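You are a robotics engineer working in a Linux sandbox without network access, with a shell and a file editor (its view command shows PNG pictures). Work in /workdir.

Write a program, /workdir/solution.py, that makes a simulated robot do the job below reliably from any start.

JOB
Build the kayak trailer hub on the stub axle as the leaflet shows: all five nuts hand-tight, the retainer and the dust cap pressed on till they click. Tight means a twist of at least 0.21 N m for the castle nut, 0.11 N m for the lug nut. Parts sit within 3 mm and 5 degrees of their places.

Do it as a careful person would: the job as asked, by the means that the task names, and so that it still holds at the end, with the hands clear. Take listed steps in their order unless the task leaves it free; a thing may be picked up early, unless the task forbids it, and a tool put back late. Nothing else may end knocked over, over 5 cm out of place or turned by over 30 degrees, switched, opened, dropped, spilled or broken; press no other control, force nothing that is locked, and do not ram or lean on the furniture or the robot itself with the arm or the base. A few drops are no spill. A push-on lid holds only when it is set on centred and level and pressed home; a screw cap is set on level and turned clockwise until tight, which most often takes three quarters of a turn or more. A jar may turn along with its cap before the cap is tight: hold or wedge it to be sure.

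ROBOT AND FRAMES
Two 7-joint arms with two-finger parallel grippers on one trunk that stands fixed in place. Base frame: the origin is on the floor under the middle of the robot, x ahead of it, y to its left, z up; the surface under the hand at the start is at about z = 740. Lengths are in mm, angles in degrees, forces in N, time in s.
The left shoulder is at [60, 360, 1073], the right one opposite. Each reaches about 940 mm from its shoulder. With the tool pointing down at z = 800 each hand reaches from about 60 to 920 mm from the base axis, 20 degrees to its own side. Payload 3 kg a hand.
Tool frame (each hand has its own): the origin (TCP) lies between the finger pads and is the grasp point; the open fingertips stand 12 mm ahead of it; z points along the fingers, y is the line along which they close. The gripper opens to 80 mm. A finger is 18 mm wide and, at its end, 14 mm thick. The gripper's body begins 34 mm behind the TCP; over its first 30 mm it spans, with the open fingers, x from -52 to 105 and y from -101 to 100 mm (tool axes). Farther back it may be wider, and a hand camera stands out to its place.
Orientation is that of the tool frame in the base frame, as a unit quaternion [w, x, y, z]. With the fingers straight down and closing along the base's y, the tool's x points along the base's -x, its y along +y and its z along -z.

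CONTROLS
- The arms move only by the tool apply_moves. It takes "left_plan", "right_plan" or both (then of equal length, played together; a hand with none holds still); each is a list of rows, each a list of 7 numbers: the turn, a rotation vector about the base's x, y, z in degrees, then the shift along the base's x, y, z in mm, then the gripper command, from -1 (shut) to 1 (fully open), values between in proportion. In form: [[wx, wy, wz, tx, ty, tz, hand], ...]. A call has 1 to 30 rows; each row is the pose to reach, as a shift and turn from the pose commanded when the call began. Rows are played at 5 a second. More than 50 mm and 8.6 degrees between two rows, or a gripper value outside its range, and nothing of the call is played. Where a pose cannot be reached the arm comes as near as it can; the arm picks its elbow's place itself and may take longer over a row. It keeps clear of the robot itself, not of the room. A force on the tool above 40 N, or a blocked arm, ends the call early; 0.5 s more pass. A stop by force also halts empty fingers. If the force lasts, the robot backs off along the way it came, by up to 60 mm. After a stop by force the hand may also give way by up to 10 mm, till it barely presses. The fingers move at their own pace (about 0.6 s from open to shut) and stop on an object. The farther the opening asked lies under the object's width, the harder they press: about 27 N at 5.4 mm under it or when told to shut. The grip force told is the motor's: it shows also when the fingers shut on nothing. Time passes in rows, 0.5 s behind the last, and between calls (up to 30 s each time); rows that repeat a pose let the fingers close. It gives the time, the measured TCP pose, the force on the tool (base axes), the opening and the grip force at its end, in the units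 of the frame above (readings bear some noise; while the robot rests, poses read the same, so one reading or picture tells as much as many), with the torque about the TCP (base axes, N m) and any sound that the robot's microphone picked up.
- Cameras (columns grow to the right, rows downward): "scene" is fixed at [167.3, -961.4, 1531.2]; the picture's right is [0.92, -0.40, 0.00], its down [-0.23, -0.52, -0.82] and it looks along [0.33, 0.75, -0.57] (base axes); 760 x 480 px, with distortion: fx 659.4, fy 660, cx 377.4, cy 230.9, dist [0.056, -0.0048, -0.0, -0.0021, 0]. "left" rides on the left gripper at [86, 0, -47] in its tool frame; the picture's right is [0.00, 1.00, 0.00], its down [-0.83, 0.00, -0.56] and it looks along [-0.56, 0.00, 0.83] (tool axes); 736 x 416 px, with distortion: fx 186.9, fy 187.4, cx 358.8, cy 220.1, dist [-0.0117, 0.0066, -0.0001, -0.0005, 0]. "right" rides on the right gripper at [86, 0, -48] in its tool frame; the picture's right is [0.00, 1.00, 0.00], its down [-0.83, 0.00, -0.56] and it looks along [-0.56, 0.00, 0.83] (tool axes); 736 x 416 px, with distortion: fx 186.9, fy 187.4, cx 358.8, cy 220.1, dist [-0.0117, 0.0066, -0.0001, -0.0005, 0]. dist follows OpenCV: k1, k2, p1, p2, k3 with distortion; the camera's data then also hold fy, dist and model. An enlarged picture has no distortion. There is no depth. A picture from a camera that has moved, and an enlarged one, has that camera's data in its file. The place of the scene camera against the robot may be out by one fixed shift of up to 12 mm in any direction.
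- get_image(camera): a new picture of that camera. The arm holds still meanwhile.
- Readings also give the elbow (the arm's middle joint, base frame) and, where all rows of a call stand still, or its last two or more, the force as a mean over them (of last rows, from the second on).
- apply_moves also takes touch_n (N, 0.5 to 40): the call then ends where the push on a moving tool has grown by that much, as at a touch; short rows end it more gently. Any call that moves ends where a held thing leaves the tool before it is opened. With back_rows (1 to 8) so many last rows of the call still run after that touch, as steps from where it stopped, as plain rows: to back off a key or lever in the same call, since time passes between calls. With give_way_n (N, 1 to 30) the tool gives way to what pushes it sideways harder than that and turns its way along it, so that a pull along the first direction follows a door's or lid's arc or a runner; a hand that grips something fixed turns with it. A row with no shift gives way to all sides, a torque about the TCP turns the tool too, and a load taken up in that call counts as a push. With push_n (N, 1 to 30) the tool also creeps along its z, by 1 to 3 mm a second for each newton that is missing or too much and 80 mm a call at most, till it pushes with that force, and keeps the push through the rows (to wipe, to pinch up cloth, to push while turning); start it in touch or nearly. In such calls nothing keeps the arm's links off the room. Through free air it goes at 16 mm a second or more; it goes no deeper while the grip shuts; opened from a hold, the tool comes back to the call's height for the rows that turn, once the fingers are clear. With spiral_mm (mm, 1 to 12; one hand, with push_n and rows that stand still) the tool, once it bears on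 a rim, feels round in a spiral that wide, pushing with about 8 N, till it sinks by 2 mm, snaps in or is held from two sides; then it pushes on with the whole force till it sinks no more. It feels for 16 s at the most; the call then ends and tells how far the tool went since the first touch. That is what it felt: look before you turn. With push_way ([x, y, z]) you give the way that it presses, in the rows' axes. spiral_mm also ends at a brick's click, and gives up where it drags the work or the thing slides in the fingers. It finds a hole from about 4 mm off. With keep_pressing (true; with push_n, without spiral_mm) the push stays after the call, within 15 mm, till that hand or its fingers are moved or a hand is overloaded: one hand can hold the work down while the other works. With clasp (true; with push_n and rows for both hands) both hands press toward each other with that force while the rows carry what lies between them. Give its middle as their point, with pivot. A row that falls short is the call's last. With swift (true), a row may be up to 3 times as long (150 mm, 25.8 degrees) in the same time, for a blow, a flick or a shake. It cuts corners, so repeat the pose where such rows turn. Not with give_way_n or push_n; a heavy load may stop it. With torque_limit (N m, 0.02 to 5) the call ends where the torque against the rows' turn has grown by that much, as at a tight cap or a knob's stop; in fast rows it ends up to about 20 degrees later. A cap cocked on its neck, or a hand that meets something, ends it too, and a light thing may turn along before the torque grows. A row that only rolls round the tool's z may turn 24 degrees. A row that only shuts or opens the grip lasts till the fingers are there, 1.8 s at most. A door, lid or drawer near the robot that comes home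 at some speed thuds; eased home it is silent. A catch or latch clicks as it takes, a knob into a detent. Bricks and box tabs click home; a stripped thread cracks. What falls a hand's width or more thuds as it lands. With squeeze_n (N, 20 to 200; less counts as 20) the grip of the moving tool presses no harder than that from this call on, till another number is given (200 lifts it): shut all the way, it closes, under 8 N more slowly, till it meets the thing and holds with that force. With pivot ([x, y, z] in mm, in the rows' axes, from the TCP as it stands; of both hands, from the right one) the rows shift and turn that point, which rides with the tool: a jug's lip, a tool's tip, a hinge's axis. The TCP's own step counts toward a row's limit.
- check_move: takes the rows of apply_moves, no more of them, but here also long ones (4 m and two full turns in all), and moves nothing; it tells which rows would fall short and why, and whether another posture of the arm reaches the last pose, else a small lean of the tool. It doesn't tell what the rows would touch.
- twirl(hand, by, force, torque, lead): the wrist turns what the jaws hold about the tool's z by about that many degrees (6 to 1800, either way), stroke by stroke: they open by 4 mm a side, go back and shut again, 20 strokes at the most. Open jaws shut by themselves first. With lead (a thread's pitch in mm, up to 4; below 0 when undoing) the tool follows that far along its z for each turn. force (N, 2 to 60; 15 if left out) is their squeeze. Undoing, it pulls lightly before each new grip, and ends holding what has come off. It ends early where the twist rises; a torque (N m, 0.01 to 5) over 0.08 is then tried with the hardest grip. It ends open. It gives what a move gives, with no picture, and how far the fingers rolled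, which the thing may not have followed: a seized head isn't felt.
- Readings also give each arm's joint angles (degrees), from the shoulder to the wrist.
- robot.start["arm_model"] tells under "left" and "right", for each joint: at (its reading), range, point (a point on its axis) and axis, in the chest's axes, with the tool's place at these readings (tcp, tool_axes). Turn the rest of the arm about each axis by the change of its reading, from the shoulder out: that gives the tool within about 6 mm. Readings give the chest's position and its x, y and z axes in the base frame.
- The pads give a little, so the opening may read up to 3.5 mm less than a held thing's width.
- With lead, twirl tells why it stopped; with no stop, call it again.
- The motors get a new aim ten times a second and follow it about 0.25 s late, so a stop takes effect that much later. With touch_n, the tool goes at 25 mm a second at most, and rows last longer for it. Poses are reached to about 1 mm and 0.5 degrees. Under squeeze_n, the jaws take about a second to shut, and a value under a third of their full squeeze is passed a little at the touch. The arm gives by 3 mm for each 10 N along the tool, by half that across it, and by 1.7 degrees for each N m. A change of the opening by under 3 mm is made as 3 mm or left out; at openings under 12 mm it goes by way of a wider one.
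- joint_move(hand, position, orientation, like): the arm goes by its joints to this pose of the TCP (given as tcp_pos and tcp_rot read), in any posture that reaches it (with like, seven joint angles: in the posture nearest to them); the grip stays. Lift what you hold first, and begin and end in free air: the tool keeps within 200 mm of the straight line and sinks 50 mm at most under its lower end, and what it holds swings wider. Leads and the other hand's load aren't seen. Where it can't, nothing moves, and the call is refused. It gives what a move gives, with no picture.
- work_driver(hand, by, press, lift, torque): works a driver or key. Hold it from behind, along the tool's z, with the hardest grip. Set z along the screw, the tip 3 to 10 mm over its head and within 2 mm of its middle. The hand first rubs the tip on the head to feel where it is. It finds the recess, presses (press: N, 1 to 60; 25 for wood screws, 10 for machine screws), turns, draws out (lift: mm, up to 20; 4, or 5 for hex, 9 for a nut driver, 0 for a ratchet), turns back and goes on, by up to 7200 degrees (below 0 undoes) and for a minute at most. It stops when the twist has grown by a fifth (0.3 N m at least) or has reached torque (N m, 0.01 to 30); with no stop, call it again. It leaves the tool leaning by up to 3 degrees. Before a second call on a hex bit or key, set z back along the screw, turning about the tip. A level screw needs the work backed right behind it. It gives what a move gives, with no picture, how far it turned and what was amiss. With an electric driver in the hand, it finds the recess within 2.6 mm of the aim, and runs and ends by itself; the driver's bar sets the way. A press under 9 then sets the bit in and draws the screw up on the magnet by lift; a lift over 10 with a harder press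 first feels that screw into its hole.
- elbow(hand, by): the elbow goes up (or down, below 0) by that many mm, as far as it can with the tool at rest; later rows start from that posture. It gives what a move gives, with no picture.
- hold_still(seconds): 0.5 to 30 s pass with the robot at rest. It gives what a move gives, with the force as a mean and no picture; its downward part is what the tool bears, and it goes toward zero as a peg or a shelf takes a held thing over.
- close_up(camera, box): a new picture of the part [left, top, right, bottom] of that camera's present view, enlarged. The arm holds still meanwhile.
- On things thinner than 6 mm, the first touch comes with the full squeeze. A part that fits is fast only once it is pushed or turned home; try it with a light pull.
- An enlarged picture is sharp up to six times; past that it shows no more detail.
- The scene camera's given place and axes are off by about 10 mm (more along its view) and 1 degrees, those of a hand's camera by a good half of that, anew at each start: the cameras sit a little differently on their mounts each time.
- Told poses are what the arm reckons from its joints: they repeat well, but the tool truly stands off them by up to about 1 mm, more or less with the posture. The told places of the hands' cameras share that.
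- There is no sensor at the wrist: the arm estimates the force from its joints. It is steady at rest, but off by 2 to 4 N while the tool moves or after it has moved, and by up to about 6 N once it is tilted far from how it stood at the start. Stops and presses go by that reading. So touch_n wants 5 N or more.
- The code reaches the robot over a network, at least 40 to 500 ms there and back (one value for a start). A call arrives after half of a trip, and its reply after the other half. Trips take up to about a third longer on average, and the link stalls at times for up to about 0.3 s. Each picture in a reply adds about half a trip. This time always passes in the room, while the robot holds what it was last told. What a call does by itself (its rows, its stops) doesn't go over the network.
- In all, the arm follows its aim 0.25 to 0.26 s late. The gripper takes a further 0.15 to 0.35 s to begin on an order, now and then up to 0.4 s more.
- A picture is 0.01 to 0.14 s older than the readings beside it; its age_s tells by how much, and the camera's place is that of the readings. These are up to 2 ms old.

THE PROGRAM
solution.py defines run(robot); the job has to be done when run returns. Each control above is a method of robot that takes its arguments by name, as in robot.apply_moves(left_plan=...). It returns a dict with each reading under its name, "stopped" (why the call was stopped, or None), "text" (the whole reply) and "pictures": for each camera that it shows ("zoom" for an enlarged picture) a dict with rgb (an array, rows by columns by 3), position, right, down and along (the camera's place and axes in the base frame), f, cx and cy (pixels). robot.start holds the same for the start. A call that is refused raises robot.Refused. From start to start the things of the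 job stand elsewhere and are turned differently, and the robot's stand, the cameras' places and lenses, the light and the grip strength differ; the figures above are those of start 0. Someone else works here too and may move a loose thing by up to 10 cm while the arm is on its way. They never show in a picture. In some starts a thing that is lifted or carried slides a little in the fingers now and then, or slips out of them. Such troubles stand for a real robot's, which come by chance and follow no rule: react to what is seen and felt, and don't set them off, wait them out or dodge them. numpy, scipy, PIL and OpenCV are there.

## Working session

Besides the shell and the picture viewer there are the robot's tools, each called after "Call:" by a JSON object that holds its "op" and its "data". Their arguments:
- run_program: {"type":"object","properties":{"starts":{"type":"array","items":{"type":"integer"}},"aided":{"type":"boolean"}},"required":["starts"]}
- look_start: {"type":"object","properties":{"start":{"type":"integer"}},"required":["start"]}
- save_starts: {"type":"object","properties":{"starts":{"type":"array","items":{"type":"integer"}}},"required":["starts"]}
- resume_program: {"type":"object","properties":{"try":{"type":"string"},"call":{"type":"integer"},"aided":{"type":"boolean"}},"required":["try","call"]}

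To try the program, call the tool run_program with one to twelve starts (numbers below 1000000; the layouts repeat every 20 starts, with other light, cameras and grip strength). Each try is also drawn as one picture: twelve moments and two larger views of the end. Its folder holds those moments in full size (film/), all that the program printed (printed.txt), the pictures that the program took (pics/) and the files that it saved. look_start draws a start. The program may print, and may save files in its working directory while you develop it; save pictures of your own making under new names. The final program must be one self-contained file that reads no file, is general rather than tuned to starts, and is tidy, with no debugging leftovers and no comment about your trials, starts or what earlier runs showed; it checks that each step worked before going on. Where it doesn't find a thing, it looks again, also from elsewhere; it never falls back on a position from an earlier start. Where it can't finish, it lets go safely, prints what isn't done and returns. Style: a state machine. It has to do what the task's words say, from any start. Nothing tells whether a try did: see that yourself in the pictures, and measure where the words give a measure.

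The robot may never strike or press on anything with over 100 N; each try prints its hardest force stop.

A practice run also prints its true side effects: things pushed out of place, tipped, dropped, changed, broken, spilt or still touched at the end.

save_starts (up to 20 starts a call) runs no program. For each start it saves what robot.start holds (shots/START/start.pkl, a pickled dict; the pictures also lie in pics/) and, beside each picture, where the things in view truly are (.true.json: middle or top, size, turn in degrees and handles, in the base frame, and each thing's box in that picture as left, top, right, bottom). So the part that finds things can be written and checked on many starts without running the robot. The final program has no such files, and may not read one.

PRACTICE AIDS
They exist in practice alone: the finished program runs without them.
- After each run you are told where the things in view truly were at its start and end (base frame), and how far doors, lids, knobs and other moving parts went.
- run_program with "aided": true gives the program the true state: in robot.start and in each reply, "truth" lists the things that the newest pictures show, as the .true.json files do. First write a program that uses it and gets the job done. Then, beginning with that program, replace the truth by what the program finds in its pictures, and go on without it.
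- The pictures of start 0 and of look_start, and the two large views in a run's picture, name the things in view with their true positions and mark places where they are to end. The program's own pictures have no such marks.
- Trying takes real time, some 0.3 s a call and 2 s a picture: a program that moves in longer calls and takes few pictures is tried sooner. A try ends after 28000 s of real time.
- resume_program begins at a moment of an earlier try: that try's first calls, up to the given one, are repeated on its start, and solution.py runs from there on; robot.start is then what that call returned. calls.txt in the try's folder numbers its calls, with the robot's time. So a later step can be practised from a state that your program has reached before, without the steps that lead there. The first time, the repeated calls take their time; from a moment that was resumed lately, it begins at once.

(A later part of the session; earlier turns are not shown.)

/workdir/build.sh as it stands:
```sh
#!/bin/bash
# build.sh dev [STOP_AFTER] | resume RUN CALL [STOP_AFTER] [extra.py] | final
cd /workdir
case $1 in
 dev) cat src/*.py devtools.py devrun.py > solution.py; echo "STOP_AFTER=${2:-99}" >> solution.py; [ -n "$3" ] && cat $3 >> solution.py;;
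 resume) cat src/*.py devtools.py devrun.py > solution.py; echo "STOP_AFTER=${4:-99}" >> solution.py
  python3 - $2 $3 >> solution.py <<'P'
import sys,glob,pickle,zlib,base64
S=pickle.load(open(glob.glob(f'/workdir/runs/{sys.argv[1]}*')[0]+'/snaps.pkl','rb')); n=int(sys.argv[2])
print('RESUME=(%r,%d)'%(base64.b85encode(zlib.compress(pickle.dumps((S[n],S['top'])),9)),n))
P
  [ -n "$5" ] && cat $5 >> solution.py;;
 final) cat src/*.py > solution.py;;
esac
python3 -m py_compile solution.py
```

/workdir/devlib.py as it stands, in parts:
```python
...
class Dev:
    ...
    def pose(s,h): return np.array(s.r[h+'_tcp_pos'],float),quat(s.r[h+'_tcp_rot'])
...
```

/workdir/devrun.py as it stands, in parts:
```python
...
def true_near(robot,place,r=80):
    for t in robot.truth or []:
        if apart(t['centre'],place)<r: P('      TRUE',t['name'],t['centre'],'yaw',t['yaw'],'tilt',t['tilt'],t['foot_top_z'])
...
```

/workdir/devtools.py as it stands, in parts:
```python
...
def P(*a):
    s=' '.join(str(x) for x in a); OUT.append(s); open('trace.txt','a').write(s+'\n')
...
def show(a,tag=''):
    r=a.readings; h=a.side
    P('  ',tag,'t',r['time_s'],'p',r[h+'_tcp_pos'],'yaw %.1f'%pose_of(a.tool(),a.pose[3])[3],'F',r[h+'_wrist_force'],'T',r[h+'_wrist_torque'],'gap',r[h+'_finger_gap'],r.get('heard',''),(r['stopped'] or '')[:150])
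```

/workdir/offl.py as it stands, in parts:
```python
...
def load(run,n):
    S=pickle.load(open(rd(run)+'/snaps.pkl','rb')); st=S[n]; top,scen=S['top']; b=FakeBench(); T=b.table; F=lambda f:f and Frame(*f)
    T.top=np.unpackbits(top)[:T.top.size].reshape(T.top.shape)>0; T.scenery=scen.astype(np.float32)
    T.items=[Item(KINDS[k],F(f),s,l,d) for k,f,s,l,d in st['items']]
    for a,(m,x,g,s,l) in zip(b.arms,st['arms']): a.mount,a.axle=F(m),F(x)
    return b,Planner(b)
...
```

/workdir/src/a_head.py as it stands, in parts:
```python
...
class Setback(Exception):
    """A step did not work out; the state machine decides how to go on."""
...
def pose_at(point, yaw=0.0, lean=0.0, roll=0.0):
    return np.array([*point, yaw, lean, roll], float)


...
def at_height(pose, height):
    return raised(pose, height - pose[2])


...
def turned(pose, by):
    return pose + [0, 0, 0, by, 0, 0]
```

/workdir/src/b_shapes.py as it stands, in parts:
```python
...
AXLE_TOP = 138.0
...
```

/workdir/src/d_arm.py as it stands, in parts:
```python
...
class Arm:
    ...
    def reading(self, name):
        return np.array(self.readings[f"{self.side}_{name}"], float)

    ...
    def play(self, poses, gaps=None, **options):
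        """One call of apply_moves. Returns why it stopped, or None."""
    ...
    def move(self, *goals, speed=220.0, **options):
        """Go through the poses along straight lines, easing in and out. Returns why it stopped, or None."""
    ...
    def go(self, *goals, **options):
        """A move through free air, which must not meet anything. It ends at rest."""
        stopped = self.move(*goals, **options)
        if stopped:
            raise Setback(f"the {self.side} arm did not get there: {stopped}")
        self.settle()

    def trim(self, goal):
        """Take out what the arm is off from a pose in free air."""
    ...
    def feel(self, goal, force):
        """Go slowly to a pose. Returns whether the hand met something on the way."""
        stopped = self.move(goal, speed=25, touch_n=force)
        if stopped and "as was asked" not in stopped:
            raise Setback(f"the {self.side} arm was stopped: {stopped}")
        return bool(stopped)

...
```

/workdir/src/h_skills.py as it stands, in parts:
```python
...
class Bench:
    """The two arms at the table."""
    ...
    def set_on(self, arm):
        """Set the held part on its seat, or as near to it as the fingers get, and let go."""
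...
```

```bash
cd /workdir; cat tr.sh; grep -n "MOUNT\|SETBACK\|CHOOSE" runs/036_start7/trace.txt | cut -c1-170 | head -60; ./tr.sh runs/036_start7 "SETBACK the hub" 32 3 1
```

```text
#!/bin/bash
# tr.sh RUN PATTERN BEFORE AFTER
grep -v "^   step t\|^   item" /workdir/runs/$1/trace.txt | sed 's/stopped in row [0-9]* ([a-z]* hand): //; s/the force on the tool changed.*/TOUCH/; s/the torque grew.*/TORQUE/' | grep -B${3:-10} -A${4:-3} -m${5:-1} "$2" | cut -c1-175
24:CHOOSE grease seal right [715. -82. 753.  30.   0.   0.] cost 0.0 put None cpu 0.1 [  3.  31.  34. 103. -22.  53. -42.]
29:MOUNT call 131 t 169.7 grease seal
39:CHOOSE inner bearing left [536. 405. 753.   0.   0.   0.] cost 0.0 put None cpu 0.1 [ 10.  -5. -23. 122.  -2.  62. -11.]
44:MOUNT call 167 t 219.4 inner bearing
65:CHOOSE hub left [695. 166. 824.  15.   0.   0.] cost 0.1 put None cpu 0.6 [ 39.  26.  -6. 104.   4.  50.  31.]
70:MOUNT call 213 t 283.0 hub
87:   SETBACK the hub does not go onto its seat
93:CHOOSE hub left [680. 180. 824. -12.   0.   0.] cost 0.0 put None cpu 0.5 [ 21.  32.  -5. 105.   4.  43.  -2.]
98:MOUNT call 285 t 376.8 hub
115:   SETBACK the hub does not go onto its seat
121:CHOOSE hub left [680. 180. 824. -16.   0.   0.] cost 0.0 put None cpu 0.5 [ 20.  32.  -4. 105.   4.  44.  -2.]
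126:MOUNT call 357 t 471.3 hub
143:   SETBACK the hub does not go onto its seat
149:CHOOSE hub left [680. 180. 824. -16.   0.   0.] cost 0.0 put None cpu 0.5 [ 18.  31.  -2. 106.   2.  42.  -1.]
154:MOUNT call 433 t 570.2 hub
171:   SETBACK the hub does not go onto its seat
177:CHOOSE hub left [680. 180. 824. -17.   0.   0.] cost 0.0 put None cpu 0.5 [ 19.  32.  -2. 106.   1.  43.  -1.]
182:MOUNT call 509 t 668.8 hub
199:   SETBACK the hub does not go onto its seat
205:CHOOSE hub left [680. 180. 824. -15.   0.   0.] cost 0.0 put None cpu 0.5 [ 17.  32.  -1. 106.   1.  42.  -0.]
210:MOUNT call 579 t 760.8 hub
227:   SETBACK the hub does not go onto its seat
233:CHOOSE hub left [680. 180. 824. -16.   0.   0.] cost 0.0 put None cpu 0.4 [ 16.  32.   0. 106.  -0.  43.   0.]
238:MOUNT call 649 t 854.1 hub
255:   SETBACK the hub does not go onto its seat
261:CHOOSE hub left [680. 180. 824. -15.   0.   0.] cost 0.0 put None cpu 0.5 [ 16.  32.   0. 106.  -0.  43.  -0.]
266:MOUNT call 725 t 952.9 hub
283:   SETBACK the hub does not go onto its seat
289:CHOOSE hub left [680. 180. 824. -15.   0.   0.] cost 0.0 put None cpu 0.4 [ 14.  32.   2. 105.  -1.  43.   1.]
294:MOUNT call 795 t 1046.1 hub
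316:CHOOSE outer bearing right [ 550. -103.  755.   60.  -20.    0.] cost 3.3 put [ 678. -300.  756.    6.  -20.    0.] cpu 0.5 [-12.  -4.  -1. 122.   0.  62. -14.]
325:CHOOSE outer bearing right [ 681. -300.  762.    5.    0.    0.] cost 0.0 put None cpu 0.0 [ 16.  35.  -6. 123.  30.   2. -25.]
330:MOUNT call 889 t 1176.9 outer bearing
345:CHOOSE washer right [ 578. -211.  768.   15.    0.    0.] cost 1.5 put None cpu 0.0 [ 48.  27. -16. 104.   9.  50.  17.]
350:MOUNT call 937 t 1239.1 washer
366:CHOOSE castle nut left [ 753.   33.  758. -168.   10.    0.] cost 3.3 put [711. 180. 759. -15.  10.   0.] cpu 0.3 [  2.  -5. -15. 123.  -1.  62. -12.]
375:CHOOSE castle nut left [711. 180. 758. -16.   0.   0.] cost 0.0 put None cpu 0.0 [ 24.  49. -11.  84.  10.  58.  -6.]
380:MOUNT call 1012 t 1341.4 castle nut
421:CHOOSE retainer right [ 781. -231.  754.   15.    0.    0.] cost 1.8 put None cpu 0.1 [ 21.  -6. -34. 123.  -3.  62. -11.]
426:MOUNT call 1094 t 1495.6 retainer
455:CHOOSE lug nut right [ 431. -200.  754.   32.    0.    0.] cost 0.9 put [ 620. -330.  755.    3.    0.    0.] cpu 0.3 [ 47.  27. -15. 104.   9.  50.  19.]
464:CHOOSE lug nut right [ 630. -329.  757.    3.   50.    0.] cost 1.5 put [ 644. -301.  768.    6.  -33.    0.] cpu 0.3 [ 26.  32. -21. 123.  24.  28. -17.]
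473:CHOOSE lug nut right [ 650. -300.  762.   35.    0.    0.] cost 0.1 put None cpu 0.0 [-13.  36.  25. 135.  30. -26. -34.]
478:MOUNT call 1187 t 1614.5 lug nut
511:CHOOSE lug nut right [410.  59. 757. 184.  50.   0.] cost 2.0 put [436. 115. 768.  52. -33.   0.] cpu 0.3 [ 32.  19.  -0. 115.   0.  46. -22.]
518:   SETBACK the right arm did not get there: stopped in row 11 (right hand): the held thing left the tool; the commanded pose is now the measured one
521:CHOOSE lug nut left [ 546.  293.  754. -111.    0.    0.] cost 0.4 put [560. 300. 755.  38.   0.   0.] cpu 0.2 [ 34.   4.  -6. 120.  10.  74.  23.]
530:CHOOSE lug nut left [ 552.  294.  757. -142.   50.    0.] cost 2.0 put [614. 301. 768.  -6. -33.   0.] cpu 0.3 [ 45.  29. -34. 133.  38.  26.  18.]
539:CHOOSE lug nut left [620. 300. 762.  23.   0.   0.] cost 0.1 put None cpu 0.0 [-20.  36.  33. 140.  35. -30. -40.]
544:MOUNT call 1376 t 1958.7 lug nut
579:CHOOSE lug nut right [ 551. -367.  757.  -14.   50.    0.] cost 1.1 put [ 614. -360.  768.   -0.  -33.    0.] cpu 0.3 [ -3.  -4. -10. 122.  -1.  62. -13.]
588:CHOOSE lug nut right [ 620. -360.  762.   30.    0.    0.] cost 0.1 put None cpu 0.0 [ -2.  31.   2. 144.   2. -27.  -2.]
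593:MOUNT call 1508 t 2219.4 lug nutgrep: /workdir/runs/runs/036_start7/trace.txt: No such file or directory
```

```bash
cd /workdir; sed -n 29,92p runs/036_start7/trace.txt | sed 's/stopped in row [0-9]* ([a-z]* hand): //; s/the force on the tool changed.*/TOUCH/' | cut -c1-200; sed -n 294,316p runs/036_start7/trace.txt | sed 's/stopped in row [0-9]* ([a-z]* hand): //; s/the force on the tool changed.*/TOUCH/' | cut -c1-200
```

```text
MOUNT call 131 t 169.7 grease seal
   fit 44 in_hand grease seal [600.44   0.28 912.07] tilt 0.3 yaw -30.7 score 0.97
   held [-0.85 -0.06 14.53] [-0.2 -0. ] gap 47.5
   trim [ 0.31  0.8   0.46  0.06  0.11 -0.12] [ 18.  30.  17. 104. -12.  47.  42.]
   trim [ 0.21  0.2   0.59  0.06  0.11 -0.12] [ 18.  35.  17. 104. -15.  43.  44.]
   let go t 190.0 p [599.1, 0.2, 848.2] yaw -0.5 F [0.1, -1.2, 2.1] T [0.08, 0.0, 0.1] gap 59.5  
SECURE call 147 t 193.2 grease seal
   fit 45 inspect grease seal [600.19  -0.6  774.03] tilt 6.2 yaw -1.6 score 0.95
   inspect grease seal high 2.92 off [ 0.45 -0.53]
      TRUE grease seal [600.0, 0.0, 780.0] yaw 179.0 tilt 6 [772.0, 788.0]
CHOOSE inner bearing left [536. 405. 753.   0.   0.   0.] cost 0.0 put None cpu 0.1 [ 10.  -5. -23. 122.  -2.  62. -11.]
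FETCH call 155 t 203.4 inner bearing
   fit 46 pick inner bearing [534.91 407.02 740.13] tilt 0.0 yaw -0.0 score 0.78
   fit 47 in_hand inner bearing [535.36 407.12 762.8 ] tilt 0.2 yaw -0.1 score 0.77
   held [-0.27  0.1  12.4 ] [0.  0.3] gap 45.1
MOUNT call 167 t 219.4 inner bearing
   fit 48 in_hand inner bearing [599.    -0.72 913.21] tilt 0.3 yaw -0.8 score 0.73
   held [-0.23  0.08 12.39] [-0.   0.3] gap 45.1
   trim [0.37 0.01 0.32 0.06 0.23 0.11] [ 40.  30.  -7. 104.   5.  46.  30.]
   play t 237.5 p [599.9, -1.0, 854.5] yaw -0.5 F [0.9, 0.6, -4.0] T [-0.17, 0.0, 0.08] gap 45.1  TOUCH
   play t 239.0 p [599.9, -1.0, 854.5] yaw -0.5 F [0.2, 1.1, -1.5] T [-0.18, 0.0, 0.08] gap 45.1  TOUCH
   play t 240.4 p [599.9, -1.0, 854.4] yaw -0.5 F [0.4, 0.9, -1.2] T [-0.15, 0.02, 0.08] gap 45.1  TOUCH
   play t 241.9 p [599.9, -1.0, 854.4] yaw -0.5 F [0.6, 0.7, -1.1] T [-0.09, 0.02, 0.09] gap 45.1  TOUCH
   play t 243.4 p [599.9, -1.0, 854.4] yaw -0.5 F [0.5, 0.9, -1.0] T [-0.18, 0.01, 0.06] gap 45.1  TOUCH
   play t 247.1 p [599.8, -0.4, 856.1] yaw -0.5 F [-2.4, 2.3, -3.5] T [-0.27, -0.04, 0.06] gap 45.1  TOUCH
   play t 248.5 p [599.8, -0.5, 855.9] yaw -0.5 F [-0.7, 1.4, -1.9] T [-0.24, -0.04, 0.09] gap 45.1  TOUCH
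   play t 249.8 p [600.0, -0.8, 855.5] yaw -0.5 F [0.0, 1.9, -2.2] T [-0.37, -0.03, 0.05] gap 45.1  TOUCH
   play t 251.3 p [600.0, -0.8, 855.5] yaw -0.5 F [-0.1, 2.3, -1.4] T [-0.36, -0.02, 0.05] gap 45.1  TOUCH
   play t 252.8 p [599.9, -0.8, 854.6] yaw -0.5 F [0.1, 2.0, -2.0] T [-0.31, -0.07, 0.09] gap 45.1  TOUCH
   play t 256.4 p [599.8, -0.5, 855.4] yaw -0.5 F [1.3, 1.8, -6.5] T [-0.33, -0.07, 0.0] gap 45.1  TOUCH
   let go t 260.1 p [599.8, -0.5, 855.4] yaw -0.5 F [0.5, 2.3, -2.2] T [-0.28, -0.08, 0.02] gap 56.2  
SECURE call 197 t 263.2 inner bearing
   fit 49 inspect inner bearing [598.21  -0.07 778.89] tilt 9.8 yaw -0.7 score 0.41
   inspect inner bearing high -1.0 off [-1.55  0.66]
      TRUE grease seal [600.0, 0.0, 780.0] yaw 179.0 tilt 6 [772.0, 788.0]
      TRUE taper bearing [601.0, 0.0, 851.0] yaw 180.0 tilt 1 [843.0, 859.0]
CHOOSE hub left [695. 166. 824.  15.   0.   0.] cost 0.1 put None cpu 0.6 [ 39.  26.  -6. 104.   4.  50.  31.]
FETCH call 201 t 265.8 hub
   fit 50 pick hub [695.03 166.95 739.24] tilt 0.1 yaw 15.8 score 0.72
   fit 51 in_hand hub [695.23 166.56 760.82] tilt 0.2 yaw 17.1 score 0.68
   held [-0.09 -0.16 85.08] [-0.1  0.2] gap 58.1
MOUNT call 213 t 283.0 hub
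   fit 52 in_hand hub [599.87  -0.6  912.73] tilt 0.5 yaw 0.1 score 0.71
   held [-0.1  -0.17 85.07] [-0.1  0.2] gap 58.1
   trim [ 0.13 -0.25  0.13 -0.03  0.11 -0.23] [ 39.  24.  -6. 102.   3.  54.  30.]
   play t 296.6 p [600.1, -0.8, 915.5] yaw -1.9 F [-1.6, 1.7, -6.2] T [-0.2, -0.2, 0.01] gap 58.1  TOUCH
   play t 300.5 p [601.2, -0.8, 913.7] yaw -1.9 F [-0.2, 1.5, -7.0] T [-0.09, -0.18, 0.01] gap 58.1  TOUCH
   play t 304.3 p [601.2, -0.6, 913.5] yaw -1.9 F [-1.2, 0.6, -6.5] T [0.0, -0.26, -0.15] gap 58.1  TOUCH
   play t 308.5 p [600.5, -0.7, 913.2] yaw -1.9 F [-0.3, 0.2, -7.0] T [-0.14, -0.11, -0.08] gap 58.1  TOUCH
   play t 312.2 p [600.5, -0.6, 912.9] yaw -1.9 F [0.6, 0.7, -5.4] T [-0.11, -0.02, 0.08] gap 58.1  TOUCH
   play t 316.1 p [600.5, -0.7, 913.0] yaw -1.9 F [-1.7, 0.9, -6.4] T [-0.11, -0.28, 0.17] gap 58.1  TOUCH
   play t 319.8 p [600.5, -0.5, 912.7] yaw -1.9 F [-0.7, 0.1, -3.3] T [-0.12, 0.07, -0.03] gap 58.1  TOUCH
   play t 323.6 p [601.1, -1.0, 912.0] yaw -1.9 F [0.8, -1.4, -8.4] T [-0.2, -0.09, 0.0] gap 58.1  TOUCH
   play t 327.5 p [600.9, -0.4, 911.5] yaw -1.8 F [0.9, -0.1, -7.4] T [-0.03, -0.06, -0.09] gap 58.1  TOUCH
   play t 331.3 p [600.5, -0.4, 911.6] yaw -1.9 F [0.4, 0.2, -6.4] T [-0.15, -0.06, -0.02] gap 57.9  TOUCH
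   play t 335.1 p [599.8, -0.7, 911.4] yaw -2.1 F [-1.9, 1.9, -7.8] T [-0.31, -0.16, -0.15] gap 57.9  TOUCH
   play t 338.8 p [600.0, -0.6, 911.2] yaw -1.9 F [-1.4, -0.8, -7.2] T [-0.07, -0.21, -0.16] gap 57.9  TOUCH
   play t 342.6 p [600.5, -0.7, 910.6] yaw -1.9 F [-0.1, 0.1, -7.1] T [-0.11, -0.31, -0.01] gap 57.9  TOUCH
   SETBACK the hub does not go onto its seat
      TRUE [([599.0, 0.0, 879.0], 0)]
RECOVER call 260 t 344.8 hub
   fit 53 in_hand hub [679.08 180.4  766.08] tilt 0.8 yaw -12.2 score 0.69
   held [ 0.61 -0.1  85.02] [-0.6  0.2] gap 57.9
   let go t 359.3 p [680.2, 179.5, 825.8] yaw -16.1 F [-0.1, 0.6, 0.1] T [-0.14, -0.17, -0.02] gap 69.0  
MOUNT call 795 t 1046.1 hub
   fit 84 in_hand hub [600.31  -1.62 913.1 ] tilt 0.6 yaw -0.3 score 0.71
   held [-0.35  0.16 85.71] [ 0.2 -0. ] gap 58.1
   trim [ 0.09  0.28  0.5   0.    0.34 -0.46] [ 28.  23.   6. 102.  -2.  54.  34.]
   play t 1058.6 p [599.7, -0.6, 881.2] yaw -0.7 F [-0.1, 1.3, -5.6] T [-0.2, -0.15, -0.14] gap 58.1  TOUCH
   play t 1062.3 p [600.1, -0.7, 883.0] yaw -0.7 F [-1.1, 0.2, -5.8] T [-0.1, -0.09, -0.14] gap 57.4  TOUCH
   play t 1066.1 p [600.0, -0.8, 882.9] yaw -0.7 F [1.0, 1.3, -6.2] T [-0.09, -0.06, -0.05] gap 57.4  TOUCH
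   play t 1069.8 p [599.3, -0.9, 882.4] yaw -0.7 F [0.4, 1.9, -6.1] T [-0.13, 0.02, -0.22] gap 57.4  TOUCH
   play t 1073.6 p [599.5, -0.6, 881.9] yaw -0.7 F [0.1, 0.8, -7.8] T [-0.16, -0.18, -0.09] gap 57.3  TOUCH
   play t 1077.4 p [599.2, -0.9, 881.6] yaw -0.7 F [0.6, -0.2, -4.3] T [0.08, 0.01, -0.02] gap 57.3  TOUCH
   play t 1081.2 p [599.4, -1.0, 881.5] yaw -0.7 F [-0.8, 0.8, -5.9] T [-0.25, -0.33, 0.01] gap 57.3  TOUCH
   play t 1085.0 p [599.4, -1.2, 876.6] yaw -0.7 F [-1.0, 0.4, -4.5] T [-0.15, -0.13, -0.18] gap 57.3  TOUCH
   play t 1089.3 p [599.9, 0.0, 863.6] yaw -0.5 F [-0.6, -0.8, -6.5] T [-0.23, -0.07, 0.08] gap 57.3  TOUCH
   let go t 1090.7 p [599.5, 1.0, 864.0] yaw -0.5 F [0.7, 1.6, 0.2] T [-0.28, 0.0, -0.05] gap 69.1  
SECURE call 828 t 1093.6 hub
   fit 85 inspect hub [600.19  -0.09 774.02] tilt 0.7 yaw 14.0 score 0.37
   fit 86 inspect hub [598.79  -0.21 775.62] tilt 0.6 yaw 6.6 score 0.42
   inspect hub high 5.22 off [-0.97  0.52]
      TRUE grease seal [600.0, 0.0, 779.0] yaw 179.0 tilt 4 [773.0, 786.0]
      TRUE taper bearing [600.0, 0.0, 791.0] yaw -176.0 tilt 3 [782.0, 801.0]
      TRUE alloy wheel hub [599.0, 2.0, 821.0] yaw -79.0 tilt 3 [770.0, 873.0]
   play t 1109.3 p [600.8, -1.0, 874.7] yaw 6.5 F [-0.2, 1.0, -0.3] T [-0.15, 0.02, 0.09] gap 44.2  TOUCH
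CHOOSE outer bearing right [ 550. -103.  755.   60.  -20.    0.] cost 3.3 put [ 678. -300.  756.    6.  -20.    0.] cpu 0.5 [-12.  -4.  -1. 122.   0.  62. -14.]
```

```bash
cd /workdir; for s in 034_start0 034_start1 034_start2 034_start3 034_start4 034_start5 036_start3 036_start4 036_start6 036_start8 036_start10 036_start11 036_start12 036_start13 036_start15 036_start19; do echo "== $s"; awk '/^MOUNT.*inner/{f=1} /^CHOOSE|^SEARCH/{if(f)exit} f' runs/$s/trace.txt | grep -v "fit \|TRUE grease" | sed 's/stopped in row [0-9]* ([a-z]* hand): //; s/the force on the tool changed.*/TOUCH/' | awk '/play/{n++; if(n>2) next} {print} END{print "   touches",n}' | cut -c1-150 | grep -v "^SECURE\|^MOUNT"; done
```

```text
== 034_start0
   held [-0.2   0.13 12.99] [-0.   0.1] gap 45.2
   trim [-0.22 -0.63  0.16  0.5  -0.11 -0.11] [35. 36. -4. 93.  3. 51. 30.]
   trim [-0.02 -0.33 -0.26 -0.08  0.23  0.57] [35. 41. -4. 92.  3. 47. 30.]
   let go t 210.9 p [649.9, -0.7, 848.4] yaw -0.2 F [0.0, -1.1, 0.3] T [0.04, -0.11, 0.13] gap 55.9  
   inspect inner bearing high 2.42 off [-0.31 -0.1 ]
      TRUE taper bearing [650.0, 0.0, 790.0] yaw -143.0 tilt 3 [781.0, 798.0]
   touches 
== 034_start1
   held [-0.07  0.17 12.51] [0.  0.3] gap 44.9
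   trim [-0.61  0.13 -0.05 -0.01 -0.11  0.34] [ 25.  26.   5. 111.  -3.  44.  32.]
   trim [-0.11  0.03 -0.15 -0.01 -0.23 -0.23] [ 27.  30.   3. 111.  -2.  38.  31.]
   let go t 268.6 p [600.0, 50.1, 848.7] yaw -0.3 F [0.8, 0.3, -0.2] T [0.35, 0.06, -0.1] gap 55.9  
   inspect inner bearing high 4.56 off [-0.22  0.36]
      TRUE taper bearing [600.0, 50.0, 790.0] yaw -73.0 tilt 2 [782.0, 799.0]
   touches 
== 034_start2
   held [ 0.28  0.19 13.48] [-0.1  0.1] gap 45.1
   trim [0.33 0.04 0.14 0.14 0.11 0.11] [ 31.  29.  -8. 105.   5.  46.  20.]
   play t 267.2 p [650.5, 99.4, 854.9] yaw 0.0 F [-1.8, -2.1, 0.2] T [0.19, -0.29, 0.05] gap 45.1  TOUCH
   play t 271.9 p [650.6, 99.6, 856.7] yaw 0.0 F [0.5, -2.1, -3.5] T [0.13, -0.12, -0.18] gap 45.1  TOUCH
   SETBACK the inner bearing does not go onto the axle
      TRUE [([649.0, 98.0, 856.0], 0), ([479.0, 2.0, 747.0], 180)]
RECOVER call 218 t 320.3 inner bearing
   held [ 0.24  0.05 13.4 ] [0.6 0.2] gap 45.1
   let go t 337.5 p [770.1, 300.1, 754.5] yaw -4.8 F [-0.5, -1.1, 1.5] T [0.08, -0.06, -0.07] gap 56.2  
   touches 13
== 034_start3
   held [ 0.46 -0.02 12.79] [-0.1  0.2] gap 45.1
   trim [ 0.18 -0.07  0.15 -0.07  0.23  0.23] [ 13.  15.  22. 129.  -9.  37.  42.]
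   trim [ 0.08 -0.07  0.14  0.05 -0.11  0.34] [ 15.  21.  20. 130. -13.  31.  44.]
   let go t 313.5 p [501.5, -49.5, 848.9] yaw -0.0 F [-0.7, -0.9, 1.0] T [0.22, -0.09, 0.01] gap 55.9  
   inspect inner bearing high 3.9 off [0.45 0.09]
      TRUE taper bearing [500.0, -50.0, 791.0] yaw 70.0 tilt 4 [781.0, 800.0]
   touches 
== 034_start4
   held [ 0.3   0.05 12.95] [-0.2  0.1] gap 45.2
   trim [ 0.42 -0.21  0.   -0.28  0.    0.  ] [ 14.  11.  16. 135.  -5.  35.  34.]
   play t 220.9 p [500.8, 100.1, 856.6] yaw -0.6 F [-1.4, 0.1, -3.9] T [0.03, 0.04, 0.01] gap 45.2  TOUCH
   play t 224.2 p [501.0, 100.0, 856.1] yaw -0.0 F [-0.4, 0.4, -2.1] T [-0.13, 0.01, 0.08] gap 45.2  TOUCH
   trim [ 0.22  0.53 -0.45 -0.05  0.23  0.11] [ 15.  17.  15. 135.  -9.  29.  36.]
   let go t 246.9 p [500.4, 100.0, 848.0] yaw -0.3 F [-1.1, 1.2, 0.1] T [-0.14, -0.09, 0.01] gap 56.2  
   inspect inner bearing high -0.01 off [-2.14  0.17]
      TRUE taper bearing [500.0, 100.0, 819.0] yaw 41.0 tilt 3 [810.0, 828.0]
   touches 5
== 034_start5
   held [ 0.25  0.11 12.7 ] [-0.5 -0.2] gap 44.9
   trim [ 0.51 -0.4  -0.63 -0.3  -0.   -0.23] [ 37.  30.  -4. 104.   3.  46.  32.]
   play t 241.1 p [600.4, 0.1, 858.5] yaw -0.5 F [-1.2, 0.3, -1.9] T [-0.18, 0.03, 0.01] gap 44.9  TOUCH
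   play t 244.6 p [601.1, -0.1, 858.5] yaw -0.5 F [-0.2, 0.9, -0.5] T [-0.39, 0.06, 0.18] gap 44.9  TOUCH
   let go t 257.3 p [599.0, 0.1, 851.7] yaw -0.3 F [-0.8, 0.6, 0.4] T [-0.09, -0.07, 0.09] gap 55.9  
   inspect inner bearing high 3.33 off [-0.21  0.02]
      TRUE taper bearing [600.0, 0.0, 790.0] yaw -131.0 tilt 3 [781.0, 799.0]
   touches 5
== 036_start3
   held [ 0.32  0.04 12.34] [ 0.  -0.1] gap 45.1
   trim [-0.07  0.03  0.08  0.37  0.23  0.12] [ 16.  15.  19. 129.  -8.  37.  40.]
   trim [-0.17  0.03 -0.18  0.37  0.23  0.12] [ 17.  21.  17. 129. -11.  32.  43.]
   let go t 226.3 p [500.3, -48.8, 848.9] yaw -0.2 F [-0.8, -0.9, 0.5] T [0.21, -0.22, 0.01] gap 55.9  
   inspect inner bearing high 0.67 off [ 0.51 -0.01]
      TRUE taper bearing [500.0, -50.0, 788.0] yaw 76.0 tilt 0 [781.0, 796.0]
   touches 
== 036_start4
   held [ 0.25  0.19 12.91] [-0.2 -0. ] gap 45.2
   trim [ 0.24  0.28 -0.02  0.16 -0.11 -0.23] [ 14.  10.  16. 135.  -5.  35.  34.]
   play t 224.6 p [500.7, 99.8, 854.9] yaw 0.1 F [-0.1, -0.3, -4.6] T [-0.1, 0.01, 0.06] gap 45.2  TOUCH
   play t 226.0 p [500.8, 99.8, 854.9] yaw 0.0 F [-1.9, 0.3, 0.4] T [-0.06, -0.02, 0.09] gap 45.2  TOUCH
   let go t 272.3 p [499.8, 99.6, 854.5] yaw -0.1 F [-1.5, 0.5, -0.7] T [-0.01, 0.11, -0.17] gap 56.2  
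   inspect inner bearing high -2.08 off [-1.    1.62]
      TRUE taper bearing [500.0, 100.0, 849.0] yaw 41.0 tilt 1 [841.0, 857.0]
   touches 26
== 036_start6
   held [-0.22  0.01 12.84] [0.  0.1] gap 45.1
   trim [-0.19  0.49  0.02 -0.04  0.11  0.11] [42. 34. -5. 97.  4. 50. 35.]
   play t 235.4 p [600.1, -49.9, 855.5] yaw -0.0 F [2.3, 3.6, 0.5] T [-0.41, 0.18, 0.05] gap 45.1  TOUCH
   play t 237.1 p [600.1, -49.8, 855.2] yaw -0.1 F [1.4, 4.1, 1.3] T [-0.36, 0.2, 0.08] gap 45.1  TOUCH
   let go t 240.4 p [600.4, -49.5, 854.5] yaw -0.1 F [2.4, 2.6, 1.9] T [-0.25, 0.32, -0.04] gap 56.2  
   inspect inner bearing high None off [0. 0.]
      TRUE taper bearing [600.0, -50.0, 849.0] yaw -94.0 tilt 1 [841.0, 857.0]
   SETBACK the inner bearing is not seen on its seat
      TRUE [([600.0, -50.0, 849.0], 1), ([564.0, -235.0, 747.0], 180)]
RECOVER call 183 t 250.8 inner bearing
   touches 2
== 036_start8
   held [ 0.11 -0.06 12.96] [-0.1  0.1] gap 45.2
   trim [-0.02 -0.07 -0.16  0.27 -0.    0.11] [ -1.   5.  21. 144.  -3.  32.  22.]
   trim [-0.12 -0.27 -0.21  0.27 -0.    0.11] [ -0.  12.  19. 144.  -9.  26.  26.]
   let go t 393.7 p [500.0, -200.3, 848.8] yaw 0.3 F [-0.1, -1.3, 0.3] T [-0.08, 0.31, -0.05] gap 56.0  
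   inspect inner bearing high 1.82 off [-0.01 -0.08]
      TRUE taper bearing [500.0, -200.0, 789.0] yaw -129.0 tilt 0 [781.0, 796.0]
   touches 
== 036_start10
   held [ 0.3   0.13 12.22] [-0.1  0.2] gap 45.2
   trim [-0.71 -0.24  0.72  0.28  0.    0.11] [ 23.  22.   3. 116.  -2.  42.  27.]
   trim [ 0.19  0.16 -0.16  0.28  0.11  0.11] [ 23.  27.   3. 116.  -2.  37.  27.]
   let go t 248.2 p [600.7, 99.6, 849.0] yaw -0.2 F [1.8, 1.0, 1.0] T [-0.11, -0.02, 0.04] gap 56.4  
   inspect inner bearing high 4.48 off [-0.02 -0.37]
      TRUE taper bearing [600.0, 100.0, 791.0] yaw -139.0 tilt 1 [782.0, 799.0]
   touches 
== 036_start11
   held [-0.14  0.21 13.42] [0.1 0.2] gap 45.5
   trim [-0.35  0.05 -0.15 -0.1   0.11  0.11] [ 34.  29.  -1. 104.   0.  46.  33.]
   play t 214.7 p [599.9, -0.4, 854.6] yaw -0.3 F [2.0, 0.2, -6.1] T [-0.16, 0.01, 0.1] gap 45.5  TOUCH
   let go t 217.7 p [599.9, -0.5, 854.7] yaw -0.3 F [0.2, 1.1, -1.7] T [-0.12, 0.02, 0.1] gap 56.4  
   inspect inner bearing high -2.47 off [ 0.12 -1.2 ]
      TRUE taper bearing [600.0, -1.0, 849.0] yaw -66.0 tilt 1 [841.0, 857.0]
   touches 1
== 036_start12
   held [ 0.27  0.18 12.64] [ 0.1 -0.1] gap 45.0
   trim [ 0.3  -0.1  -0.81 -0.09  0.34 -0.12] [ 27.  30.   7. 104.  -5.  46.  36.]
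   play t 281.9 p [600.8, 0.4, 858.6] yaw -0.3 F [-0.7, 0.3, 1.3] T [0.09, -0.11, -0.04] gap 45.0  TOUCH
   let go t 284.4 p [600.7, 0.4, 848.0] yaw -0.3 F [0.5, -0.2, 0.1] T [0.13, 0.13, -0.03] gap 55.9  
   inspect inner bearing high 1.21 off [-0.16  0.19]
      TRUE taper bearing [600.0, 0.0, 788.0] yaw -164.0 tilt 3 [780.0, 797.0]
   touches 1
== 036_start13
   held [-0.17  0.08 13.85] [-0.1  0.2] gap 44.7
   trim [ 0.24  0.15 -0.13 -0.16  0.    0.  ] [ 22.  22.   4. 116.  -2.  41.  27.]
   play t 199.4 p [600.0, 99.9, 857.0] yaw -0.5 F [0.7, -1.5, -0.1] T [-0.06, 0.09, 0.01] gap 24.6  the held thing left the tool; the commanded pose i
   SETBACK the left arm was stopped: the held thing left the tool; the commanded pose is now the measured one
      TRUE [([600.0, 100.0, 789.0], 2), ([503.0, -77.0, 747.0], 180)]
RECOVER call 172 t 199.4 inner bearing
   touches 1
== 036_start15
   held [ 0.7   0.12 13.53] [-0.2 -0.1] gap 45.1
   trim [ 0.63 -0.51 -0.62 -0.25  0.23 -0.12] [ 37.  24.  -1. 114.   1.  42.  35.]
   play t 331.2 p [550.8, 0.2, 856.2] yaw -0.3 F [1.3, 0.0, -6.0] T [-0.11, 0.01, -0.2] gap 45.1  TOUCH
   play t 332.7 p [550.9, 0.1, 856.0] yaw -0.3 F [0.3, 0.7, 0.0] T [-0.12, 0.07, -0.18] gap 45.1  TOUCH
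   let go t 428.7 p [550.4, 0.7, 853.7] yaw -0.0 F [0.6, -0.2, 0.7] T [0.05, 0.12, 0.06] gap 56.2  
   inspect inner bearing high -4.11 off [-1.6  -1.32]
      TRUE taper bearing [550.0, 0.0, 848.0] yaw 87.0 tilt 0 [840.0, 855.0]
   touches 51
== 036_start19
   held [ 0.36  0.13 13.27] [-0.3 -0.1] gap 44.9
   trim [0.12 0.21 0.18 0.04 0.   0.11] [ 24.  29.  -0. 106.   0.  46.  24.]
   trim [0.22 0.01 0.45 0.04 0.   0.11] [ 24.  33.  -0. 106.   0.  41.  24.]
   let go t 249.2 p [650.5, 100.8, 848.5] yaw 0.0 F [1.0, -1.6, -0.9] T [0.28, -0.31, 0.19] gap 55.8  
   inspect inner bearing high 3.54 off [-0.7  -0.01]
      TRUE taper bearing [650.0, 100.0, 790.0] yaw -78.0 tilt 1 [781.0, 798.0]
   touches 
```

```bash
cd /workdir; for s in 034_start0 034_start1 034_start2 034_start3 034_start4 034_start5 036_start3 036_start4 036_start6 036_start7 036_start8 036_start10 036_start11 036_start12 036_start13 036_start15 036_start19; do echo "$s $(grep -m1 'item stub axle' runs/$s/trace.txt | cut -c8-) | $(grep 'gauge left\|gauge right' runs/$s/trace.txt | grep -v fit | tr '\n' ' ')"; done; grep -n "^MOUNT.*inner" runs/036_start{4,6,7,11,15}/trace.txt; grep "TRUE taper" runs/036_start7/trace.txt | head; python3 -c "
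import json
d=json.load(open('/workdir/shots/4/pics/000_scene.true.json')) if True else 0
print(d if len(str(d))<3000 else str(d)[:3000])"
```

```text
034_start0  stub axle [650.   -0.3 809.1] tilt 0 yaw -0 score 0.61 |    gauge left [650.12  -0.15 740.16]    gauge right [649.94  -0.35 740.13] 
034_start1  stub axle [600.1  49.7 808.9] tilt 0 yaw -0 score 0.61 |    gauge left [600.17  50.25 740.25]    gauge right [600.05  49.63 739.95] 
034_start2  stub axle [650.2  99.7 808.9] tilt 0 yaw -0 score 0.70 |    gauge left [649.99  99.76 739.79]    gauge right [650.21  99.58 739.95] 
034_start3  stub axle [500.2 -48.9 809.5] tilt 0 yaw -0 score 0.55 |    gauge left [499.77 -50.13 740.13]    gauge right [500.06 -48.95 740.46] 
034_start4  stub axle [500.   99.6 808.8] tilt 0 yaw -0 score 0.64 |    gauge left [500.28 100.25 740.35]    gauge right [499.91  99.5  739.83] 
034_start5  stub axle [600.1  -0.5 809. ] tilt 0 yaw -0 score 0.62 |    gauge left [600.04   0.21 740.43]    gauge right [600.18  -0.51 740.01] 
036_start3  stub axle [500.2 -48.7 809.5] tilt 0 yaw -0 score 0.53 |    gauge left [500.07 -50.   740.13]    gauge right [500.04 -48.79 740.48] 
036_start4  stub axle [500.1  99.8 808.9] tilt 0 yaw -0 score 0.67 |    gauge left [500.21 100.21 740.3 ]    gauge right [500.03  99.72 739.87] 
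036_start6  stub axle [600.  -49.7 808.9] tilt 0 yaw -0 score 0.44 |    gauge left [600.11 -49.48 740.35]    gauge right [600.01 -49.71 739.9 ] 
036_start7  stub axle [599.7  -0.1 808.1] tilt 0 yaw -1 score 0.65 |    gauge left [599.76  -0.73 739.9 ]    gauge right [599.73  -0.07 739.11] 
036_start8  stub axle [ 500.  -200.1  809.4] tilt 0 yaw 0 score 0.61 |    gauge left [ 499.7  -200.01  739.74]    gauge right [ 500.01 -200.09  740.41] 
036_start10  stub axle [600.1 100.1 809.5] tilt 0 yaw -1 score 0.70 |    gauge left [600.21  99.58 740.56]    gauge right [600.06 100.   740.48] 
036_start11  stub axle [600.    0.1 809.1] tilt 0 yaw -0 score 0.67 |    gauge left [599.59  -0.34 740.22]    gauge right [600.17   0.14 740.15] 
036_start12  stub axle [600.    0.1 809.3] tilt 0 yaw -0 score 0.64 |    gauge left [600.13   0.68 739.97]    gauge right [600.     0.07 740.32] 
036_start13  stub axle [600.  100.4 809.2] tilt 0 yaw -0 score 0.68 |    gauge left [599.53  99.73 739.38]    gauge right [599.9  100.3  740.25] 
036_start15  stub axle [549.9   0.3 809.2] tilt 0 yaw -0 score 0.58 |    gauge left [549.97   0.44 739.69]    gauge right [549.89   0.31 740.19] 
036_start19  stub axle [650.3 100.1 809.5] tilt 0 yaw -0 score 0.52 |    gauge left [649.92 100.93 739.55]    gauge right [650.34 100.15 740.48] 
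runs/036_start4/trace.txt:44:MOUNT call 173 t 208.4 inner bearing
runs/036_start6/trace.txt:44:MOUNT call 159 t 217.4 inner bearing
runs/036_start7/trace.txt:44:MOUNT call 167 t 219.4 inner bearing
runs/036_start11/trace.txt:44:MOUNT call 171 t 199.3 inner bearing
runs/036_start15/trace.txt:44:MOUNT call 246 t 314.3 inner bearing
      TRUE taper bearing [601.0, 0.0, 851.0] yaw 180.0 tilt 1 [843.0, 859.0]
      TRUE taper bearing [600.0, 0.0, 791.0] yaw -176.0 tilt 3 [782.0, 801.0]
      TRUE taper bearing [600.0, 0.0, 789.0] yaw -176.0 tilt 1 [781.0, 797.0]
      TRUE taper bearing [600.0, 0.0, 853.0] yaw -158.0 tilt 180 [845.0, 861.0]
      TRUE taper bearing [600.0, 0.0, 789.0] yaw -176.0 tilt 1 [781.0, 797.0]
      TRUE taper bearing [600.0, 0.0, 851.0] yaw -158.0 tilt 179 [844.0, 859.0]
      TRUE taper bearing [600.0, 0.0, 789.0] yaw -176.0 tilt 1 [781.0, 797.0]
      TRUE taper bearing [600.0, 0.0, 848.0] yaw -158.0 tilt 179 [840.0, 855.0]
      TRUE taper bearing [600.0, 0.0, 787.0] yaw -177.0 tilt 0 [780.0, 795.0]
      TRUE taper bearing [600.0, 0.0, 843.0] yaw -164.0 tilt 180 [835.0, 850.0]
{'time_s': 0.0, 'things': [{'name': 'grease seal', 'centre': [492.0, -15.0, 744.0], 'size': [49.0, 49.0, 8.0], 'yaw': -160.0, 'tilt': 0, 'foot_top_z': [740.0, 748.0], 'box': [425, 199, 452, 225]}, {'name': 'taper bearing', 'centre': [360.0, 328.0, 748.0], 'size': [46.0, 46.0, 15.0], 'yaw': 41.0, 'tilt': 0, 'foot_top_z': [740.0, 755.0], 'box': [240, 286, 267, 313]}, {'name': 'taper bearing', 'centre': [385.0, -40.0, 747.0], 'size': [46.0, 46.0, 15.0], 'yaw': -65.0, 'tilt': 180, 'foot_top_z': [740.0, 755.0], 'box': [447, 252, 474, 278]}, {'name': 'alloy wheel hub', 'centre': [493.0, 259.0, 786.0], 'size': [129.0, 129.0, 93.0], 'yaw': -93.0, 'tilt': 0, 'foot_top_z': [740.0, 833.0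], 'box': [247, 177, 322, 248]}, {'name': 'spindle washer', 'centre': [642.0, -62.0, 760.0], 'size': [40.0, 40.0, 4.0], 'yaw': -101.0, 'tilt': 0, 'foot_top_z': [758.0, 762.0], 'box': [443, 123, 465, 143]}, {'name': 'castle nut', 'centre': [348.0, 152.0, 749.0], 'size': [30.0, 35.0, 18.0], 'yaw': 94.0, 'tilt': 0, 'foot_top_z': [740.0, 758.0], 'box': [345, 285, 363, 306]}, {'name': 'blue nut retainer', 'centre': [385.0, 52.0, 746.0], 'size': [41.0, 41.0, 12.0], 'yaw': 7.0, 'tilt': 0, 'foot_top_z': [740.0, 752.0], 'box': [397, 259, 420, 283]}, {'name': 'lug nut', 'centre': [563.0, 402.0, 749.0], 'size': [19.0, 22.0, 30.0], 'yaw': -109.0, 'tilt': 90, 'foot_top_z': [740.0, 759.0], 'box': [200, 187, 219, 201]}, {'name': 'lug nut', 'centre': [329.0, 226.0, 749.0], 'size': [19.0, 22.0, 30.0], 'yaw': 23.0, 'tilt': 90, 'foot_top_z': [740.0, 759.0], 'box': [305, 301, 322, 321]}, {'name': 'lug nut', 'centre': [514.0, -161.0, 749.0], 'size': [19.0, 22.0, 30.0], 'yaw': 150.0, 'tilt': 90, 'foot_top_z': [740.0, 759.0], 'box': [508, 183, 524, 201]}, {'name': 'lug nut', 'centre': [354.0, -174.0, 749.0], 'size': [19.0, 22.0, 30.0], 'yaw': 159.0, 'tilt': 90, 'foot_top_z': [740.0, 759.0], 'box': [531, 266, 546, 285]}, {'name': 'dust cap', 'centre': [661.0, 171.0, 756.0], 'size': [54.0, 54.0, 33.0], 'yaw': 17.0, 'tilt': 0, 'foot_top_z': [740.0, 773.0], 'box': [318, 121, 346, 151]}, {'name': 'washer stand', 'centre': [642.0, -62.0, 752.0], 'size': [70.0, 60.0, 24.0], 'yaw': -101.0, 'tilt': 0, 'foot_top_z': [740.0, 764.0], 'box': [433, 121, 472, 153]}]}
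```

```bash
cd /workdir; cat > x1.py <<'P'
def EXPERIMENT(b):
    B=b.bench; arm=b.errand.arm
    def lr(self,arm,above):
        goal=at_height(above,arm.axle.pos[2]+AXLE_TOP-29.5)
        t=arm.feel(goal,6); show(arm,'first'); true_near(arm.robot,goal,10)
        base=arm.pose.copy()
        for k in range(14):
            p=at_height(turned(pose_at([*above[:2],0],*above[3:]),5*k),max(goal[2],arm.reading('tcp_pos')[2]-4))
            arm.play([p]*3); show(arm,'tw%d'%k)
        arm.robot.get_image(camera='scene'); true_near(arm.robot,goal,10)
        for k in range(8):
            arm.move(at_height(arm.pose,above[2]-12),speed=40); show(arm,'up')
            st=at_height(turned(above,6*k),above[2]-12)
            arm.go(st,speed=40); arm.trim(st)
            t=arm.feel(at_height(st,goal[2]),6); show(arm,'straight %d %s'%(6*k,t))
        for k in range(6):
            arm.move(at_height(arm.pose,above[2]-12),speed=40)
            st=at_height(turned(above,6*k+30),above[2]-12)
            arm.go(st,speed=40); arm.trim(st)
            t=arm.feel(turned(at_height(st,goal[2]),-60),10); show(arm,'twisting %d %s'%(6*k,t))
        raise Setback('end')
    Bench.lower_ring=lr
    try: B.set_on(arm)
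    except Setback as e: P(e)
P
./build.sh resume 036_start15 246 99 x1.py
```

```text
(no output)
```

Call:
{"op": "resume_program", "data": {"try": "036_start15", "call": 246, "aided": true}}

```text
start 15: the program ran to its end; ended at 524 s after 153 calls; force stops 0; side effects: hub bearing in is still touched; picture: runs/037_start15/film.png
truly, at the start (base frame, mm): grease seal middle [458.0, 172.0, 744.0], turned -85.0 degrees; taper bearing middle [441.0, 90.0, 748.0], turned 57.0 degrees; taper bearing middle [386.0, -29.0, 747.0], turned -101.0 degrees; alloy wheel hub middle [655.0, 60.0, 786.0], turned -107.0 degrees; spindle washer middle [537.0, -123.0, 760.0], turned -77.0 degrees; castle nut middle [471.0, -318.0, 749.0], turned 168.0 degrees; blue nut retainer middle [390.0, -397.0, 746.0], turned -102.0 degrees; lug nut middle [490.0, 376.0, 749.0], turned -160.0 degrees; lug nut middle [619.0, 332.0, 749.0], turned -94.0 degrees; lug nut middle [373.0, -216.0, 749.0], turned 169.0 degrees; lug nut middle [664.0, -147.0, 749.0], turned -136.0 degrees; dust cap middle [714.0, -242.0, 756.0], turned 9.0 degrees; washer stand middle [537.0, -123.0, 752.0], turned -77.0 degrees
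truly, at the end (base frame, mm): grease seal middle [550.0, 0.0, 779.0], turned -40.0 degrees; taper bearing middle [551.0, 0.0, 846.0], turned 89.0 degrees; taper bearing middle [386.0, -29.0, 747.0], turned -101.0 degrees; alloy wheel hub middle [655.0, 60.0, 786.0], turned -107.0 degrees; spindle washer middle [537.0, -123.0, 760.0], turned -77.0 degrees; castle nut middle [471.0, -318.0, 749.0], turned 168.0 degrees; blue nut retainer middle [390.0, -397.0, 746.0], turned -102.0 degrees; lug nut middle [619.0, 332.0, 749.0], turned -94.0 degrees; lug nut middle [373.0, -216.0, 749.0], turned 169.0 degrees; lug nut middle [664.0, -147.0, 749.0], turned -136.0 degrees; dust cap middle [714.0, -242.0, 756.0], turned 9.0 degrees; washer stand middle [537.0, -123.0, 752.0], turned -77.0 degrees; leaflet middle [892.0, -31.0, 873.0], turned -97.0 degrees
step 1 calls 399 real 195 cpu 1
```

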